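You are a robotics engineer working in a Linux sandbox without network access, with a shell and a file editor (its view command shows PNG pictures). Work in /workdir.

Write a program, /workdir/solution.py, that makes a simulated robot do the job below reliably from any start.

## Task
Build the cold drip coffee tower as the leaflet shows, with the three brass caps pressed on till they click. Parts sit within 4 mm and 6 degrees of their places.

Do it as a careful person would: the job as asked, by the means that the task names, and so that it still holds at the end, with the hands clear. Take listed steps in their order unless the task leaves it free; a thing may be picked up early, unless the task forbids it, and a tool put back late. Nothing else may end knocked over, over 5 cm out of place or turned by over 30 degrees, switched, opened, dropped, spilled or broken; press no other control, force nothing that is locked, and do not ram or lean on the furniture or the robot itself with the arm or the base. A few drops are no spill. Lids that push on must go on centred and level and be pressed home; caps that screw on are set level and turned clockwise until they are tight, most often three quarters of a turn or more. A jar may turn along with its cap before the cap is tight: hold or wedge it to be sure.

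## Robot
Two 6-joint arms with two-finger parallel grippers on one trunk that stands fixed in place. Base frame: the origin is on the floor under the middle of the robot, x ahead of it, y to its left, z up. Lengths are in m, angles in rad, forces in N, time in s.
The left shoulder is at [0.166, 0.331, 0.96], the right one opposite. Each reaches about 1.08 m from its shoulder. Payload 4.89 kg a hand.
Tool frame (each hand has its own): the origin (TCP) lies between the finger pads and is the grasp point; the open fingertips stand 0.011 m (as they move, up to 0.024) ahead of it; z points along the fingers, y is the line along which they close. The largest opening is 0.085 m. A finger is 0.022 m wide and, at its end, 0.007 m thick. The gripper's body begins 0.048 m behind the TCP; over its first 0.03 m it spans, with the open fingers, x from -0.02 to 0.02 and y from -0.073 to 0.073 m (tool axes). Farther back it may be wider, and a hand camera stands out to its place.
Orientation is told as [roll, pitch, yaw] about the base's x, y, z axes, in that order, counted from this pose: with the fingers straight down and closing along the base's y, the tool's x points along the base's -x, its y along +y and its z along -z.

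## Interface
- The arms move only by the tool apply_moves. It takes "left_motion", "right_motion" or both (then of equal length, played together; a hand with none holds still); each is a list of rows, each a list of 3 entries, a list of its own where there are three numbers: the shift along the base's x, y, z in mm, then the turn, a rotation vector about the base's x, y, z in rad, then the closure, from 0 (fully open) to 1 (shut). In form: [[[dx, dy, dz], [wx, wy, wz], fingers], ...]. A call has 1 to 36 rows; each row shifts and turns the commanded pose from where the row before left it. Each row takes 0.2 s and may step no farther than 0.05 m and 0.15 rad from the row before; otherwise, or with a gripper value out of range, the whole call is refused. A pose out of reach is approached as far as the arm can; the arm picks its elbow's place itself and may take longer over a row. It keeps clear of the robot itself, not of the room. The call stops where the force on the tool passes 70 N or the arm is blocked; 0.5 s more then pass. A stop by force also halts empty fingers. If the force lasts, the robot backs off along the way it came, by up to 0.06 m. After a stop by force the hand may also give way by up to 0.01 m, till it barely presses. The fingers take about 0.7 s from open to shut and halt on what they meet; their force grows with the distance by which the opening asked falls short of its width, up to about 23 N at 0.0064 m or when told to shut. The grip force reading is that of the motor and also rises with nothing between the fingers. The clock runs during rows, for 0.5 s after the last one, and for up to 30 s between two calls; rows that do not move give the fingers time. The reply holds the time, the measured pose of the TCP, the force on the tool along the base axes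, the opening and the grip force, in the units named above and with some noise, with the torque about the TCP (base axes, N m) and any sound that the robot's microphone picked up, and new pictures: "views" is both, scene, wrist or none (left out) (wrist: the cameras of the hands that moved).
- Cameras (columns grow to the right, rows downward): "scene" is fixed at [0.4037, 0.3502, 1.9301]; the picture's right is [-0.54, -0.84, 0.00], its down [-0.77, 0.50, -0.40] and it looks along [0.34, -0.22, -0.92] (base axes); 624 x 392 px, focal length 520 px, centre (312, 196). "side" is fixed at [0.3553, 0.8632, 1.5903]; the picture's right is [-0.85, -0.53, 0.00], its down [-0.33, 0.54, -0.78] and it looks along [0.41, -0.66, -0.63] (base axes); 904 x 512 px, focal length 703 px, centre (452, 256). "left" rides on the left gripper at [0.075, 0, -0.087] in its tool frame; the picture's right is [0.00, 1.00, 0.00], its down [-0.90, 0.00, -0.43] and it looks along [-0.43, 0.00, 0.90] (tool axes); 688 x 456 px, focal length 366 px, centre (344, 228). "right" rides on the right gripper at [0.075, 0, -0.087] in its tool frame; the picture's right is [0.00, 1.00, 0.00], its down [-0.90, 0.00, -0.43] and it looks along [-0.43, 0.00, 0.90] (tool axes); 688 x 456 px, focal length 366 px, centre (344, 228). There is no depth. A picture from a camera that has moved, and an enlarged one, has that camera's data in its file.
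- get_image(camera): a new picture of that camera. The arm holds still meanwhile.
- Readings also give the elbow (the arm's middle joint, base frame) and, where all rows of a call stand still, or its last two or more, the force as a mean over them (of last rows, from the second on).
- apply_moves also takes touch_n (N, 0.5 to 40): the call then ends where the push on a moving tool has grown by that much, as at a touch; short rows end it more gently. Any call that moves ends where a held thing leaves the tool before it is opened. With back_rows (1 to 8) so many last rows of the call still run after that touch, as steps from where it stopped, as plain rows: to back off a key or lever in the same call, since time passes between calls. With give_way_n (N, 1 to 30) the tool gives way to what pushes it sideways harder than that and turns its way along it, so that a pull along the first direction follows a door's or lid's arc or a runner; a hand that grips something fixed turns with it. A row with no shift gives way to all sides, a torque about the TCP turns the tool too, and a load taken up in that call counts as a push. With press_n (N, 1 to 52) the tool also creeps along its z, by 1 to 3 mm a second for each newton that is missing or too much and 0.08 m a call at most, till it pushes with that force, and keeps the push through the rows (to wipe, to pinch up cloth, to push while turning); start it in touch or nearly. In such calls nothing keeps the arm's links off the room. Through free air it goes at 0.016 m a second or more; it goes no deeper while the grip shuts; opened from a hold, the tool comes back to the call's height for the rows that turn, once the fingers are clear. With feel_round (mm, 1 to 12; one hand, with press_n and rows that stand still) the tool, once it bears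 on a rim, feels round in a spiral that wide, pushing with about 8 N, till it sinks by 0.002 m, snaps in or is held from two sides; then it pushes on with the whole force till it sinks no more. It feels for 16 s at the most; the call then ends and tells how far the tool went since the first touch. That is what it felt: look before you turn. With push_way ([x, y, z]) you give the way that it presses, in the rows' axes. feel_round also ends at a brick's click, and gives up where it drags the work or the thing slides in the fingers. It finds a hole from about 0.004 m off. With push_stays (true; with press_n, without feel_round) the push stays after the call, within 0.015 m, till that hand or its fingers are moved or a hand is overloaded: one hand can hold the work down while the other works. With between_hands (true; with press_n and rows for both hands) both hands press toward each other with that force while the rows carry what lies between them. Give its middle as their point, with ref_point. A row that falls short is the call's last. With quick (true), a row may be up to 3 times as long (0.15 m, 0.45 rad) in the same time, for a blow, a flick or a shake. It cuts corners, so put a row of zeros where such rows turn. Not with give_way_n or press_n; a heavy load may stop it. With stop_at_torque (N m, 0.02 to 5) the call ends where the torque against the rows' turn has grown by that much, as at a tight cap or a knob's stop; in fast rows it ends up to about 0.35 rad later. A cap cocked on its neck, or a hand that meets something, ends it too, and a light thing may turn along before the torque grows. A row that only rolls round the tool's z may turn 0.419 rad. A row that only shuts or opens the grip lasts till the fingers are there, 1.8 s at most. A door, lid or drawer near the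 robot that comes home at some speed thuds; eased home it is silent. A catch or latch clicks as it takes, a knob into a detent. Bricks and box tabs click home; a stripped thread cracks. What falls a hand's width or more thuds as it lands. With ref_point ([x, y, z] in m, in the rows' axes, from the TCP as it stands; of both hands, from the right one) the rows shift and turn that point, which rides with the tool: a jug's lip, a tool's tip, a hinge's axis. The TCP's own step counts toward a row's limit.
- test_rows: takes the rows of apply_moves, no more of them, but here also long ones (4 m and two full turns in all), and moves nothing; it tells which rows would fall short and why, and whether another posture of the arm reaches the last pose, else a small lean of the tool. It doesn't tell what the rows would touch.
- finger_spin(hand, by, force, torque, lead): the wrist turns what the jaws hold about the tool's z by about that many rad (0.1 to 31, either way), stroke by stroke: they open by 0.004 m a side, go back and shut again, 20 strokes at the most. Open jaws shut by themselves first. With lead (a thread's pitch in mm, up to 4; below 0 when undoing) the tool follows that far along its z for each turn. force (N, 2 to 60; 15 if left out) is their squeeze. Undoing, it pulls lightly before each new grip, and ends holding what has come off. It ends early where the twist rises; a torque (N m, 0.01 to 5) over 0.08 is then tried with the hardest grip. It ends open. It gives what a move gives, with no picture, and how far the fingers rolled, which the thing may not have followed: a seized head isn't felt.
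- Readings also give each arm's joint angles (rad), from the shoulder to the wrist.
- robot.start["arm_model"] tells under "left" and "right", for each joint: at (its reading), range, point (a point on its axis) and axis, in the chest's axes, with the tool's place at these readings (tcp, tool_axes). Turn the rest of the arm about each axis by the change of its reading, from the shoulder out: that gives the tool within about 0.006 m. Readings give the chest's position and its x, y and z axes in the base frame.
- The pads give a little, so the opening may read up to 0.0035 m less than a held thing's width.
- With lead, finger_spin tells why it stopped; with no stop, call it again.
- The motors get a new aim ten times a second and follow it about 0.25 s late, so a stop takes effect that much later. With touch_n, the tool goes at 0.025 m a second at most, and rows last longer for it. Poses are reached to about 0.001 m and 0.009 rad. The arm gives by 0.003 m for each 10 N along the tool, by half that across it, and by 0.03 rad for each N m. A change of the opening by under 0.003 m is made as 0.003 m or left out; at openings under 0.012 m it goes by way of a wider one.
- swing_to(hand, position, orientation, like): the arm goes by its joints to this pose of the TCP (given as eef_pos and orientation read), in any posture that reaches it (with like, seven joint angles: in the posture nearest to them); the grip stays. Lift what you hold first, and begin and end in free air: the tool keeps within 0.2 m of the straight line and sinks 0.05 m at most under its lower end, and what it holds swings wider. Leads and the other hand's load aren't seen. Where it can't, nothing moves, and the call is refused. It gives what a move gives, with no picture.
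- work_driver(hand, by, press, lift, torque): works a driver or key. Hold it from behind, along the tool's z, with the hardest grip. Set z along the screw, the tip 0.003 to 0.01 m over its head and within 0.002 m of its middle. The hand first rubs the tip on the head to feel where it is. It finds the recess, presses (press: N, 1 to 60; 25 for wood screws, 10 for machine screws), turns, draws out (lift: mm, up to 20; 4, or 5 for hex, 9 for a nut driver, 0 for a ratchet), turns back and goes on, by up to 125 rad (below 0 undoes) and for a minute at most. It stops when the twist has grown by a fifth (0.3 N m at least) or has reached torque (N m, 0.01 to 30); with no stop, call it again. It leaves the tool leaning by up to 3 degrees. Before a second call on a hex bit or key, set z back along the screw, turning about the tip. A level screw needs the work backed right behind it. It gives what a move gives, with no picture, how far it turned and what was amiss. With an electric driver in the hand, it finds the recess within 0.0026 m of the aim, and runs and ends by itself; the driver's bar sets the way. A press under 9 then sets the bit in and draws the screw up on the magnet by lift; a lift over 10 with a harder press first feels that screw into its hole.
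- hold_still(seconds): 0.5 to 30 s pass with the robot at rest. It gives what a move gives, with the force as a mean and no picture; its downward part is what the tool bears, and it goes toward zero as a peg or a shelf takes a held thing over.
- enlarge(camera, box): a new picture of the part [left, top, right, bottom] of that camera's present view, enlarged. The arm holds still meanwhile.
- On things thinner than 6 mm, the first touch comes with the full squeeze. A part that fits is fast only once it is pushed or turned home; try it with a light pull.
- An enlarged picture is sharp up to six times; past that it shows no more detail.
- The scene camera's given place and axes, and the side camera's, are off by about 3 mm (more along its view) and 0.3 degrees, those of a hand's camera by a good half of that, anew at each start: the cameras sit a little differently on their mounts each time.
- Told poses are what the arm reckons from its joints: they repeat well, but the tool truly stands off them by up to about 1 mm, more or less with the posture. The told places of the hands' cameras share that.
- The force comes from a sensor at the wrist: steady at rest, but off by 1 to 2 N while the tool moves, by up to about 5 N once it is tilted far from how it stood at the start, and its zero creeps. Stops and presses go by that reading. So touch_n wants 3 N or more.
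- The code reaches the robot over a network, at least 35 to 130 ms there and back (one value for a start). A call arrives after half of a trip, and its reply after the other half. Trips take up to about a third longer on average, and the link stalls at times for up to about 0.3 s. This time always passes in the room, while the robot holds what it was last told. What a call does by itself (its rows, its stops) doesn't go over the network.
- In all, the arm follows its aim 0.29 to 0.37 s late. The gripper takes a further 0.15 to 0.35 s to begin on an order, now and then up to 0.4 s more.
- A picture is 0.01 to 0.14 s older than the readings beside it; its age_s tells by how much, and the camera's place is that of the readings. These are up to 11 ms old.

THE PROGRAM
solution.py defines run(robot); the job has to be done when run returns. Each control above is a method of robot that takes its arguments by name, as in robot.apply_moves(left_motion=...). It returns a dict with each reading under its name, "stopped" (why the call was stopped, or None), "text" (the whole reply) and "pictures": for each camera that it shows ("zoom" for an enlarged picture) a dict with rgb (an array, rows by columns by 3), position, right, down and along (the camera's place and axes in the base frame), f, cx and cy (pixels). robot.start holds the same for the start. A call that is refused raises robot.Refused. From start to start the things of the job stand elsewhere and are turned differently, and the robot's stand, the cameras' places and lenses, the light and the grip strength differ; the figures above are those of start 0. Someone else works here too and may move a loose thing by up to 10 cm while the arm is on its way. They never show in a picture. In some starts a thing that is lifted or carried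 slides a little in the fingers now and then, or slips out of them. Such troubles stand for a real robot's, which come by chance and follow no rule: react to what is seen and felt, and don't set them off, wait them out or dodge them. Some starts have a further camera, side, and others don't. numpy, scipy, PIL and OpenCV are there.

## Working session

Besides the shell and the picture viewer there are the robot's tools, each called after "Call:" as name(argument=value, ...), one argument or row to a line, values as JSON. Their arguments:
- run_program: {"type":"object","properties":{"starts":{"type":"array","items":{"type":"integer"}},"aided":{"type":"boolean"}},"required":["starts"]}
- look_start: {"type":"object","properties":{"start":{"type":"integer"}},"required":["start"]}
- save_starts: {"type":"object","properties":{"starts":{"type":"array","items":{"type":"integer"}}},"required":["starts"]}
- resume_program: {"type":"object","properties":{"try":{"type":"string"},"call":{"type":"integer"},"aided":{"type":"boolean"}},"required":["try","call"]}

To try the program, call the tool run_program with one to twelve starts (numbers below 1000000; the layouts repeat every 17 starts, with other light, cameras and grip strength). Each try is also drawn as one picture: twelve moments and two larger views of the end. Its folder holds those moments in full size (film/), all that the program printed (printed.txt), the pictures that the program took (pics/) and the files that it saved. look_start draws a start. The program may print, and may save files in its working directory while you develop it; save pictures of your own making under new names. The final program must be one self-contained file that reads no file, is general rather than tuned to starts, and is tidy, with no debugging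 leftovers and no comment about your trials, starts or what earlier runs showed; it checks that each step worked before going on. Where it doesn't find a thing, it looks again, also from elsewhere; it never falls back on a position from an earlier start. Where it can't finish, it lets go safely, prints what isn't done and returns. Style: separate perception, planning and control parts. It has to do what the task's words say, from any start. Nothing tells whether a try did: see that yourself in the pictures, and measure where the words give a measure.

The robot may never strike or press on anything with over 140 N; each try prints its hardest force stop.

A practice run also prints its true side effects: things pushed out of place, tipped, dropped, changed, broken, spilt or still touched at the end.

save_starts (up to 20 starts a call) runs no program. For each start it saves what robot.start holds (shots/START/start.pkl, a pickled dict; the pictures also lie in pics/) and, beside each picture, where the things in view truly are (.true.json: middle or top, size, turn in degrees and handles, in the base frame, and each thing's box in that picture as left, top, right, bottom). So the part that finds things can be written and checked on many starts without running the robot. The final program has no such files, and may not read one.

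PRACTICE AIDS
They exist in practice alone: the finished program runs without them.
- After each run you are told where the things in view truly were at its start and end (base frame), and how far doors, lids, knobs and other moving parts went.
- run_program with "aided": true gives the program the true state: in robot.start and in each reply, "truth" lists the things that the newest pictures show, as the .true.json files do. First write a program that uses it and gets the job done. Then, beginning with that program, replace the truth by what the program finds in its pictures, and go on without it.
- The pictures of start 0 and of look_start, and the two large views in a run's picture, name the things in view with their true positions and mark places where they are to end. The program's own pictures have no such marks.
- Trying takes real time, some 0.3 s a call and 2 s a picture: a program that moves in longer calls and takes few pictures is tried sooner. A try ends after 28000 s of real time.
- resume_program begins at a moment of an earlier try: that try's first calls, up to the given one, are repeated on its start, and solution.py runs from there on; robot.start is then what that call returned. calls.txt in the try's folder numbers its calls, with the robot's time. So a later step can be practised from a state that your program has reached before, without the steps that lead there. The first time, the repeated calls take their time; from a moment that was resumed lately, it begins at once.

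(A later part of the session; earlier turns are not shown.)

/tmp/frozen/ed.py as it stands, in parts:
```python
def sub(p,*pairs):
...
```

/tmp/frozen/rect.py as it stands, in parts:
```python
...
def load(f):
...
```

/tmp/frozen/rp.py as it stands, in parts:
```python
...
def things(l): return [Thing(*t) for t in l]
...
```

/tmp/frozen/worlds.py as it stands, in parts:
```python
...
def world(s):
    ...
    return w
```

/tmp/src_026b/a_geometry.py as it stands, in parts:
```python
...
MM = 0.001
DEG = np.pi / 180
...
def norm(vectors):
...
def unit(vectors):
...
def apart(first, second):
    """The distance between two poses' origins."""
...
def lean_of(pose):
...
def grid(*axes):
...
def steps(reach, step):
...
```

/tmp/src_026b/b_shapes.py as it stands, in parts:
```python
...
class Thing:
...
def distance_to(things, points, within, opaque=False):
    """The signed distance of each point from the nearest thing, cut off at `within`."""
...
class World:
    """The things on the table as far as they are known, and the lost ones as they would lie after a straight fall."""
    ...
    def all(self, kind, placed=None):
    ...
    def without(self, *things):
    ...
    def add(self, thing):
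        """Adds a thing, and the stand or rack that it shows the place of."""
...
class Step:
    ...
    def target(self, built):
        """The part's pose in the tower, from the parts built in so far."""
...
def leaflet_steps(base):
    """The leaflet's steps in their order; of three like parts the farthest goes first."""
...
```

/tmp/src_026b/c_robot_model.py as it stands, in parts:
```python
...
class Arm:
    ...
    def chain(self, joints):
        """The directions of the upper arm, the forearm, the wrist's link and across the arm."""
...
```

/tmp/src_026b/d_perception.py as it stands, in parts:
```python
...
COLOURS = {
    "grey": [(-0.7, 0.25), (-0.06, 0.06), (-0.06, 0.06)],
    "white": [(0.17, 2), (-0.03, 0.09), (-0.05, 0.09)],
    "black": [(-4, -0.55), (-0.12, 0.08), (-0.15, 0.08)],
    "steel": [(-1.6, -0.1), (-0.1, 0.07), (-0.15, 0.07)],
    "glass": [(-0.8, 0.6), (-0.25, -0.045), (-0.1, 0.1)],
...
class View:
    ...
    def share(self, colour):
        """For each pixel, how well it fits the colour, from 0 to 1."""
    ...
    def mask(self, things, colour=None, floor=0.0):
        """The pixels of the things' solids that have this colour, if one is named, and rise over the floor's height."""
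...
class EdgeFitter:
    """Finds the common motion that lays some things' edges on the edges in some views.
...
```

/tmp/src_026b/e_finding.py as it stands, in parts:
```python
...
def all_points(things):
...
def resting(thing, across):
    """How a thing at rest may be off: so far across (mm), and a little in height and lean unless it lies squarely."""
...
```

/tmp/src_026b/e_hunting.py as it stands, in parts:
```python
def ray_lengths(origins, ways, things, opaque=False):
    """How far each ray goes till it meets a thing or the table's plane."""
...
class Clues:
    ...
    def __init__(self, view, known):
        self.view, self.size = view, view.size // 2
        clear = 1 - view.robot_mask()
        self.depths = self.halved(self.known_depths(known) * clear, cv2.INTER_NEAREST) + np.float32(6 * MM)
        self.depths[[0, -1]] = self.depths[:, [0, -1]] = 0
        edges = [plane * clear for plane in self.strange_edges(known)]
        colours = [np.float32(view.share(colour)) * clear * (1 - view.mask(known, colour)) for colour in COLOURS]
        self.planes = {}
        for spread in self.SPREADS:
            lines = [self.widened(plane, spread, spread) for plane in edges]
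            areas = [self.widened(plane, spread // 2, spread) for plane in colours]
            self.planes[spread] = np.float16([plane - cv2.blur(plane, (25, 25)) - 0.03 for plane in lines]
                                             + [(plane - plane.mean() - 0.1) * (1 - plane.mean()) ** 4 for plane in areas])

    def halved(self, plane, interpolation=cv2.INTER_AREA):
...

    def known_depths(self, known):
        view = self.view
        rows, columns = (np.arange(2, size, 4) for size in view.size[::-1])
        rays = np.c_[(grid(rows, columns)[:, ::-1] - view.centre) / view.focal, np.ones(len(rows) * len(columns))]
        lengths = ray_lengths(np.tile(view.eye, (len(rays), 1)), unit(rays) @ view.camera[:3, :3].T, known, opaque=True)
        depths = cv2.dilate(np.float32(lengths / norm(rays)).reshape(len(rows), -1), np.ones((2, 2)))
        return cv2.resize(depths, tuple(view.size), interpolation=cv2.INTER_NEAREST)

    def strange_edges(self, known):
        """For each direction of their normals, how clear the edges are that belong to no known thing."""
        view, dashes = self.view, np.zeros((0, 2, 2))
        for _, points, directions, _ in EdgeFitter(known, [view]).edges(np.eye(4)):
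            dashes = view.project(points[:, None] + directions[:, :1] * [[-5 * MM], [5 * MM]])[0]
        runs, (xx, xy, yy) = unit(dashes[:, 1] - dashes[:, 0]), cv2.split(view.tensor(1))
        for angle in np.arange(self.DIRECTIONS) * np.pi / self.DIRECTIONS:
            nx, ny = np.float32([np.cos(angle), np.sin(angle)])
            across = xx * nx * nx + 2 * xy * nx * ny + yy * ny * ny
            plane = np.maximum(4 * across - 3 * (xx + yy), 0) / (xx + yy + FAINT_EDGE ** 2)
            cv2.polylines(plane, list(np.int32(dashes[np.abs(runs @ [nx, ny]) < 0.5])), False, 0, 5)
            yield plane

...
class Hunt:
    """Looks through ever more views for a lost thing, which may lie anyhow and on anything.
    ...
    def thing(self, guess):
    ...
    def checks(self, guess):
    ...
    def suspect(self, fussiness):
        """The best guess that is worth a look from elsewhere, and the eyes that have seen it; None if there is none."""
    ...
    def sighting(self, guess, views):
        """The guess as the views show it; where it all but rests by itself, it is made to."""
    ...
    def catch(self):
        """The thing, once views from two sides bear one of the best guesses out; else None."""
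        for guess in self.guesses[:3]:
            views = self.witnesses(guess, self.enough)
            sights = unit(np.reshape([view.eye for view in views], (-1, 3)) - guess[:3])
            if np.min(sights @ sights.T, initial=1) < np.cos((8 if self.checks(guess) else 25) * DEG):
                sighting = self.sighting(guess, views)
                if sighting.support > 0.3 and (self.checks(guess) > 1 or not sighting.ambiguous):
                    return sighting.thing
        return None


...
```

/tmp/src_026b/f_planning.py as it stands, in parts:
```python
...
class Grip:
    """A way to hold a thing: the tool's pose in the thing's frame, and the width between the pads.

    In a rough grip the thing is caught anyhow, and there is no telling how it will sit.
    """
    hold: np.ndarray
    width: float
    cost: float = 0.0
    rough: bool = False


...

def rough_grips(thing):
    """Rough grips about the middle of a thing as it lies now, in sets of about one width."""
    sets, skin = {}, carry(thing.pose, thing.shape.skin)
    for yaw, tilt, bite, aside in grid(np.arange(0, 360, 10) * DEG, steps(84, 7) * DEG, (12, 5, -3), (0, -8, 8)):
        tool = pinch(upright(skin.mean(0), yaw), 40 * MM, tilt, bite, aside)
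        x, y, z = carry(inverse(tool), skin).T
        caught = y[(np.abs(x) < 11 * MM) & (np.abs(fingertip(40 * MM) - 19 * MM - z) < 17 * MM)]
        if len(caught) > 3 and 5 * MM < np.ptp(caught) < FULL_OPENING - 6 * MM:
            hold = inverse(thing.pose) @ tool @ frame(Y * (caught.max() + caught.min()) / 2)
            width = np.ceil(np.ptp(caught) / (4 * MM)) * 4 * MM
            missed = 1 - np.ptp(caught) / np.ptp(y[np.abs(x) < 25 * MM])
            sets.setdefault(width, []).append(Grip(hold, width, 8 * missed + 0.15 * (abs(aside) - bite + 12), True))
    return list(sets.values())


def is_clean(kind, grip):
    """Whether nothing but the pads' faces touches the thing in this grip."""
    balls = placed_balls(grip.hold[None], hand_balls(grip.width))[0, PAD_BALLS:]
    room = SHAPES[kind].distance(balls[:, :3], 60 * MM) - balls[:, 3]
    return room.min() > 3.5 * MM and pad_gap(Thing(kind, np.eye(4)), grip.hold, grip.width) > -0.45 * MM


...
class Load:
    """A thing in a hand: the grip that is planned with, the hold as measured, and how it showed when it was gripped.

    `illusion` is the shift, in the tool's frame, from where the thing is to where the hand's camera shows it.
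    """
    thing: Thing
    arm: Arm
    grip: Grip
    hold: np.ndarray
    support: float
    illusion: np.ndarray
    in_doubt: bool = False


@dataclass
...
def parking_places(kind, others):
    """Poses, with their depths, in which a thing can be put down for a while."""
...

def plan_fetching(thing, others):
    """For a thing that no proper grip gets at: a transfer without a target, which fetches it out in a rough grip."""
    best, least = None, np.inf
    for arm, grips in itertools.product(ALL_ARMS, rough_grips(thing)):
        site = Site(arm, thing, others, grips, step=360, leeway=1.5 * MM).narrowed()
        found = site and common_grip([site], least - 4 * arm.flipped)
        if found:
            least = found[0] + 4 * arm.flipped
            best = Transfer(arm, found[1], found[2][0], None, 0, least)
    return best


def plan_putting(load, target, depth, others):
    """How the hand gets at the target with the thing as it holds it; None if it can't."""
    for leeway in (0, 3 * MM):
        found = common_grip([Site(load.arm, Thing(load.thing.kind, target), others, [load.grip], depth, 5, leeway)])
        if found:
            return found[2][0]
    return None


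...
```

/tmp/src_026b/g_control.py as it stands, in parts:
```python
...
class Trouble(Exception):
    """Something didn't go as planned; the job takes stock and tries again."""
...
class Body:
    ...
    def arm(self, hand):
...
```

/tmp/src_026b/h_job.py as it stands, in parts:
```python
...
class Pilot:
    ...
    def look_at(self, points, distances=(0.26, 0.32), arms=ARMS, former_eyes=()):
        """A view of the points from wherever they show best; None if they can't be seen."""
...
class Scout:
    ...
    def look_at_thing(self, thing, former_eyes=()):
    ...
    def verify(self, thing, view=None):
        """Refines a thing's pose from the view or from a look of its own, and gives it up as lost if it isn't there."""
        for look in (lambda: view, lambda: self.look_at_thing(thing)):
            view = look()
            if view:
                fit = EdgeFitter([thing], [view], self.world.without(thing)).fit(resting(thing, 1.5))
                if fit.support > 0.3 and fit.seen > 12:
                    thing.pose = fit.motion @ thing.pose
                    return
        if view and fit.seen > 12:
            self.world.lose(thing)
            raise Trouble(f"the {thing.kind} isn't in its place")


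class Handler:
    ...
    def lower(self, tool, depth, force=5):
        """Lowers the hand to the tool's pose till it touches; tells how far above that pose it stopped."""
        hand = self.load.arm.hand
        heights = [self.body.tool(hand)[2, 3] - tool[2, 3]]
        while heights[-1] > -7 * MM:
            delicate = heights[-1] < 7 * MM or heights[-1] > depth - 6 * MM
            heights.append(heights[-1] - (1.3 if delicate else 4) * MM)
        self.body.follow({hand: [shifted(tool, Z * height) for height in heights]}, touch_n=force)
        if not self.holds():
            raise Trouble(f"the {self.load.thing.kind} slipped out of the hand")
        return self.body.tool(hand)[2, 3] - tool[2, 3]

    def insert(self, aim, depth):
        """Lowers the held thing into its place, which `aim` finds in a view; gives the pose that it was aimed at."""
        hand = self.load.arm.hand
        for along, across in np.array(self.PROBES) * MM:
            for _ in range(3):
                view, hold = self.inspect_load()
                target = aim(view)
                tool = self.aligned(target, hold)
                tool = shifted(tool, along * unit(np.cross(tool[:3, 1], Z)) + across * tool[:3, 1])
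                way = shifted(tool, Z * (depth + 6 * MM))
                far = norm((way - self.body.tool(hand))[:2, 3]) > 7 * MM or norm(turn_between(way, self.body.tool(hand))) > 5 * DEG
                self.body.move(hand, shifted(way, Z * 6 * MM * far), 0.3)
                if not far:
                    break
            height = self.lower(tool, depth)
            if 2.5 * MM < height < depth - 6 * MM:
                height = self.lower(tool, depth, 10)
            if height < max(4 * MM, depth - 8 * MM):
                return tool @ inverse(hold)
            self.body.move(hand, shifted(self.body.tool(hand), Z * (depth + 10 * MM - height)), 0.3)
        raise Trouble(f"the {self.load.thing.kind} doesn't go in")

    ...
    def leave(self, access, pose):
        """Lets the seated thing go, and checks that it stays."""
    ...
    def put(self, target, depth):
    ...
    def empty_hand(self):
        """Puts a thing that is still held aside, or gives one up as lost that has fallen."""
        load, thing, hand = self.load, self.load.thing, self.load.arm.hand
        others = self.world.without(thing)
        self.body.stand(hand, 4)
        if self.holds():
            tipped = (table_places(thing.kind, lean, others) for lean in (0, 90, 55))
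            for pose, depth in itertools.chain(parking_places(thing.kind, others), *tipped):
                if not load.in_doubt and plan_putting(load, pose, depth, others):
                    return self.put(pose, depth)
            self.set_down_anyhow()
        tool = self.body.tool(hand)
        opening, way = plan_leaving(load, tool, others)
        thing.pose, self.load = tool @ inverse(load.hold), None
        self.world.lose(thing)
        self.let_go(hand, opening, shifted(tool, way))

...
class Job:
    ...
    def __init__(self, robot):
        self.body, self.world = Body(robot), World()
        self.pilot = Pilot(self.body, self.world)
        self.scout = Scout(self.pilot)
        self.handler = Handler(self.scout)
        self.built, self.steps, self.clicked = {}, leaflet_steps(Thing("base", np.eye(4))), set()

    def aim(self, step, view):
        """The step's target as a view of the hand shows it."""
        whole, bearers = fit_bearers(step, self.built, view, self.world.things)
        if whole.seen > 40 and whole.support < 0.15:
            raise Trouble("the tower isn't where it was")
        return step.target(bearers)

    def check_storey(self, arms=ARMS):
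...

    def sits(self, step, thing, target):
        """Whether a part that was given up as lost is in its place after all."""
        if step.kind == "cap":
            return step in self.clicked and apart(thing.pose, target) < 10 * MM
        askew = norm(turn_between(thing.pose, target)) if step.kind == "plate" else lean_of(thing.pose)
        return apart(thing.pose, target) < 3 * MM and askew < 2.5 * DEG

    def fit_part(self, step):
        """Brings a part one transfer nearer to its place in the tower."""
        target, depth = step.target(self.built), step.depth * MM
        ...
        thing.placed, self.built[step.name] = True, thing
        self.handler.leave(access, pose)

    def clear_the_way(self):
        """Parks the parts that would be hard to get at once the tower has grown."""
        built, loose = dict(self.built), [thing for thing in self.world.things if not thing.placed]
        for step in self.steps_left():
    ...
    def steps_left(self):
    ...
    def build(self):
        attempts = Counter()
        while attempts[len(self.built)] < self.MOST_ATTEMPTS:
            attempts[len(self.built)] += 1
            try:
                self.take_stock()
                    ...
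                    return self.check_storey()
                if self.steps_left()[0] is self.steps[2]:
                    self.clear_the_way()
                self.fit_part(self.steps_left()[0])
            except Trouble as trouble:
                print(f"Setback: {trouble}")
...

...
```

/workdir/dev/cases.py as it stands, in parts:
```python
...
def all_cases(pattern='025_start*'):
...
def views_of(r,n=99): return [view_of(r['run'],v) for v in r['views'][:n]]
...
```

```bash
cd /workdir; cat > /tmp/e1.py <<'E'
import sys; sys.path.insert(0,'dev')
from ed import sub
sub('src/f_planning.py',
 (('    """A way to hold a thing: the tool\'s pose in the thing\'s frame, and the width between the pads.\n','    hold: np.ndarray\n    width: float\n    cost: float = 0.0\n'),
  '    """A way to hold a thing: the tool\'s pose in the thing\'s frame, and the width between the pads."""\n'),
 ('    rough: bool = False\n',''),
 (('def rough_grips(thing):','def is_clean('),''),
 (('def plan_fetching(','def plan_putting('),''),
)
sub('src/e_hunting.py',
 ('''        self.depths = self.halved(self.known_depths(known) * clear, cv2.INTER_NEAREST) + np.float32(6 * MM)
        self.depths[[0, -1]] = self.depths[:, [0, -1]] = 0
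        edges = [plane * clear for plane in self.strange_edges(known)]
        colours = [np.float32(view.share(colour)) * clear * (1 - view.mask(known, colour)) for colour in COLOURS]
''','''        depths, printed = self.known_surfaces(known)
        self.depths = self.halved(depths * clear, cv2.INTER_NEAREST) + np.float32(6 * MM)
        self.depths[[0, -1]] = self.depths[:, [0, -1]] = 0
        trust = clear * (1 - 0.6 * printed)
        edges = [plane * trust for plane in self.strange_edges(known)]
        colours = [np.float32(view.share(colour)) * trust * (1 - view.mask(known, colour)) for colour in COLOURS]
'''),
 (('    def known_depths(self, known):','    def strange_edges'),'''    def known_surfaces(self, known):
        """For each pixel, the depth of what is known there, and whether that is the leaflet with its drawings."""
        view = self.view
        rows, columns = (np.arange(2, size, 4) for size in view.size[::-1])
        rays = np.c_[(grid(rows, columns)[:, ::-1] - view.centre) / view.focal, np.ones(len(rows) * len(columns))]
        ways = unit(rays) @ view.camera[:3, :3].T
        lengths = ray_lengths(np.tile(view.eye, (len(rays), 1)), ways, known, opaque=True)
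        printed = distance_to(World(known).all("leaflet"), view.eye + lengths[:, None] * ways, 2 * MM) < 1 * MM
        return [cv2.resize(cv2.dilate(np.float32(plane).reshape(len(rows), -1), np.ones((2, 2))), tuple(view.size),
                           interpolation=cv2.INTER_NEAREST) for plane in (lengths / norm(rays), printed)]

'''),
 ('''                if sighting.support > 0.3 and (self.checks(guess) > 1 or not sighting.ambiguous):
''','''                settled = self.checks(guess) > 1 or not sighting.ambiguous
                if sighting.support > 0.3 and sighting.colour > 0.16 and settled:
'''))
sub('src/f_planning.py',
 ('''    in_doubt: bool = False
''','''    in_doubt: bool = False
    parkings_tried: int = 0
'''))
sub('src/h_job.py',
 (('''        for look in (lambda: view, lambda: self.look_at_thing(thing)):''','''        if view and fit.seen > 12:'''),
 '''        enough = 0.6 if thing.kind == "plate" else 0.45
        for look, least in ((lambda: view, enough), (lambda: self.look_at_thing(thing), 0.7 * enough)):
            view = look()
            if view:
                fit = EdgeFitter([thing], [view], self.world.without(thing)).fit(resting(thing, 1.5))
                if fit.support > least and fit.seen > 12:
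                    thing.pose = fit.motion @ thing.pose
                    return
'''),
 ('''        hand = self.load.arm.hand
        for along, across in np.array(self.PROBES) * MM:
''','''        hand, kind = self.load.arm.hand, self.load.thing.kind
        # Round parts that have gone in a good way find the rest by themselves.
        low_enough = {"plate": 5 * MM, "carafe": 2.5 * MM}.get(kind, max(4 * MM, depth - 8 * MM))
        for along, across in np.array(self.PROBES) * MM:
'''),
 ('            if height < max(4 * MM, depth - 8 * MM):\n','            if height < low_enough:\n'),
 ('''        raise Trouble(f"the {self.load.thing.kind} doesn't go in")''','''        raise Trouble(f"the {kind} doesn't go in")'''),
 ('''            for pose, depth in itertools.chain(parking_places(thing.kind, others), *tipped):
                if not load.in_doubt and plan_putting(load, pose, depth, others):
                    return self.put(pose, depth)
''','''            places = (place for place in itertools.chain(parking_places(thing.kind, others), *tipped)
                      if not load.in_doubt and plan_putting(load, *place, others))
            for place in itertools.islice(places, load.parkings_tried, 3):
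                load.parkings_tried += 1
                return self.put(*place)
'''),
 ('''        return step.target(bearers)
''','''        return step.target(self.built if step.kind == "plate" else bearers)
'''),
 ('''        """The step's target as a view of the hand shows it."""''','''        """The step's target as a view of the hand shows it; a plate hides too much of its posts for that."""'''),
 ('''    def sits(self, step, thing, target):
        """Whether a part that was given up as lost is in its place after all."""
''','''    def check_carafe(self, step):
        """Strikes the carafe off the list again if it is off the middle of its ring, which leaves it much play."""
        carafe = self.built[step.name]
        view = self.pilot.look_at(all_points([carafe]), (0.28, 0.33))
        for part in (self.built["base"], carafe):
            self.scout.verify(part, view)
        if not self.sits(step, carafe, step.target(self.built)):
            self.built.pop(step.name).placed = False

    def sits(self, step, thing, target):
        """Whether a part is in its place."""
'''),
 ('''        return apart(thing.pose, target) < 3 * MM and askew < 2.5 * DEG''','''        return apart(thing.pose, target) < (2.6 if step.kind == "carafe" else 3.2) * MM and askew < 2.5 * DEG'''),
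 ('''        self.handler.leave(access, pose)

    def clear_the_way''','''        self.handler.leave(access, pose)
        if step.kind == "carafe":
            self.check_carafe(step)

    def clear_the_way'''),
 ('''                if self.steps_left()[0] is self.steps[2]:
                    self.clear_the_way()
                self.fit_part(self.steps_left()[0])
''','''                step = self.steps_left()[0]
                if step is self.steps[2]:
                    self.clear_the_way()
                for name in step.bearers if attempts[len(self.built)] % 3 == 0 else ():
                    self.scout.verify(self.built[name])
                self.fit_part(step)
'''),
)
E
python /tmp/e1.py; python dev/build.py dev/dbg.py; cat /tmp/c6.py; cat dev/cases.py
```

```text
import sys,time; sys.path.insert(0,'/workdir/dev')
from cases import *
np.set_printoptions(precision=0,suppress=True,linewidth=200)
C={r['id']:r for r in all_cases()}
for i in sys.argv[1:]:
    r=C[i]; kind=r['kind']; V=views_of(r); known=things(r['things'])
    lost=let_down(Thing(kind,r['lost'][kind][0]),known,.4)
    t0=time.time(); h=Hunt(kind,known); hp=Hopes(h.terrain,[lost]); w=World(known); w.lost=[lost]
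    p=hp.next_places([],known); L=plan_looks(w,p,(.26,.32),ARMS,())
    print(i,kind,'ghost',lost.middle/MM,'aim',p.mean(0)/MM,len(p),'looks',len(L),'%.1f'%(time.time()-t0))
    for k,v in enumerate(V):
        h.add(v); f=h.catch()
        if f: print('   found',k,(f.middle-(r['true']['centre'] if r['true'] else 0))/MM,round(lean_of(f.pose)/DEG),r['true'] and r['true']['tilt']); break
        s=h.suspect(1.2)
        if s: print('   suspect',k,s[0].middle/MM,len(plan_looks(w,all_points([s[0]]),np.array([.15,.2,.28])+s[0].shape.radius,ARMS,s[1])))
"""the lost-thing cases of the harness runs"""
from rp import *
def all_cases(pattern='025_start*'):
    out=[]
    for f in sorted(glob.glob(f'/workdir/runs/{pattern}/search*.pkl'),key=lambda f:(f.split('/')[-2][:3],int(f.split('start')[1].split('/')[0]),f)):
        r=pickle.load(open(f,'rb')); r['run']=f.split('/')[-2]; r['id']=r['run'].split('start')[1]+'/'+str(int(f[-7:-4]))
        if not r['run'].startswith('025'): r['id']=r['run'][:3]+':'+r['id']
        r['kind']=list(r['missing'])[0]; known=things(r['things'])
        loose=[t for t in r['truth'] if NAMES.get(t['name'])==r['kind'] and all(norm(b.middle-t['centre'])>12*MM for b in known if b.kind==r['kind'])]
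        r['true']=loose[-1] if loose else None
        out.append(r)
    return out
def world_of(r):
    w=World(things(r['things'])); w.lost={k:list(v) for k,v in r['lost'].items()}; return w
def views_of(r,n=99): return [view_of(r['run'],v) for v in r['views'][:n]]
def far_of(r): return [view_of(r['run'],v) for v in r['far']]
def crop(view,c,rad,size=260):
    px,d=view.project(np.array(c)); h=view.focal*rad/d; s=size/2/h
    A=np.array([[s,0,size/2-s*px[0]],[0,s,size/2-s*px[1]]])
    out=cv2.warpAffine(view.rgb,A,(size,size),flags=cv2.INTER_CUBIC); return (255*(out/255.)**0.75).astype(np.uint8)
def sheet(tiles,out,cols):
    tiles=tiles+[np.zeros_like(tiles[0])]*(-len(tiles)%cols)
    cv2.imwrite(out,np.vstack([np.hstack(tiles[i:i+cols]) for i in range(0,len(tiles),cols)])[...,::-1])
def label(t,s):
    t=t.copy(); cv2.putText(t,s,(3,14),0,0.45,(255,255,0),1,cv2.LINE_AA); return t
```

```bash
cd /workdir; cat > /tmp/e2.py <<'E'
import sys; sys.path.insert(0,'dev')
from ed import sub
sub('src/h_job.py',
 ('''        if step.kind == "carafe":
            self.check_carafe(step)
''','''        if step.kind == "carafe" and self.attempts[1] < 6:
            self.check_carafe(step)
'''),
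 ('''        self.built, self.steps, self.clicked = {}, leaflet_steps(Thing("base", np.eye(4))), set()
''','''        self.built, self.steps = {}, leaflet_steps(Thing("base", np.eye(4)))
        self.clicked, self.attempts = set(), Counter()
'''),
 ('''        attempts = Counter()
        while attempts[len(self.built)] < self.MOST_ATTEMPTS:
            attempts[len(self.built)] += 1
''','''        while self.attempts[len(self.built)] < self.MOST_ATTEMPTS:
            self.attempts[len(self.built)] += 1
'''),
 ('''                for name in step.bearers if attempts[len(self.built)] % 3 == 0 else ():
                    self.scout.verify(self.built[name])
''','''                if self.attempts[len(self.built)] % 4 == 3:
                    for name in step.bearers:
                        self.scout.verify(self.built[name])
'''))
E
python /tmp/e2.py; python dev/build.py dev/dbg.py; cat > /tmp/c7.py <<'E'
import sys,time; sys.path.insert(0,'/workdir/dev')
from cases import *
np.set_printoptions(precision=0,suppress=True,linewidth=200)
C=all_cases('026_start*'); part=int(sys.argv[1])
for r in C[part::2]:
    kind=r['kind']; V=views_of(r,9); known=things(r['things'])
    t0=time.time(); h=Hunt(kind,known); f=None; k=-1
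    for k,v in enumerate(V):
        h.add(v); f=h.catch()
        if f: break
        h.suspect(max(1.5-.1*k,.9))
    old=[Thing(a,p) for a,p in r['found']]
    print(r['id'],kind,'views',k+1,'/',len(r['views']),'new',f and (f.middle/MM,round(lean_of(f.pose)/DEG)),'old',[(o.middle/MM,round(lean_of(o.pose)/DEG)) for o in old],'true',r['true'] and (r['true']['centre'],r['true']['tilt']),flush=True)
E
(OMP_NUM_THREADS=1 python /tmp/c7.py 0 > /tmp/c7_0.txt 2>&1 &) ; sleep 100; cat /tmp/c7_0.txt
```

```text
026:29/54 funnel views 2 / 2 new (array([ 944., -322.,  826.]), 0) old [(array([ 944., -322.,  826.]), 0)] true ([0.944, -0.322, 0.826], 0)
026:29/210 chamber views 2 / 2 new (array([863.,  21., 915.]), 18) old [(array([863.,  21., 915.]), 18)] true ([0.864, 0.022, 0.917], 18)
026:29/285 sieve views 2 / 2 new (array([641.,  35., 766.]), 85) old [(array([641.,  35., 766.]), 85)] true ([0.641, 0.035, 0.766], 85)
026:29/342 spreader views 2 / 2 new (array([ 738., -138.,  753.]), 0) old [(array([ 738., -138.,  753.]), 0)] true ([0.739, -0.138, 0.752], 0)
026:30/36 carafe views 2 / 2 new (array([ 763., -204.,  776.]), 90) old [(array([ 763., -204.,  776.]), 90)] true ([0.763, -0.205, 0.776], 90)
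026:30/89 funnel views 2 / 2 new (array([ 901., -317.,  761.]), 49) old [(array([ 902., -319.,  756.]), 48)] true ([0.901, -0.318, 0.757], 48)
026:30/236 spreader views 2 / 2 new (array([774., -71., 919.]), 0) old [(array([774., -71., 919.]), 0)] true ([0.773, -0.072, 0.919], 0)
```

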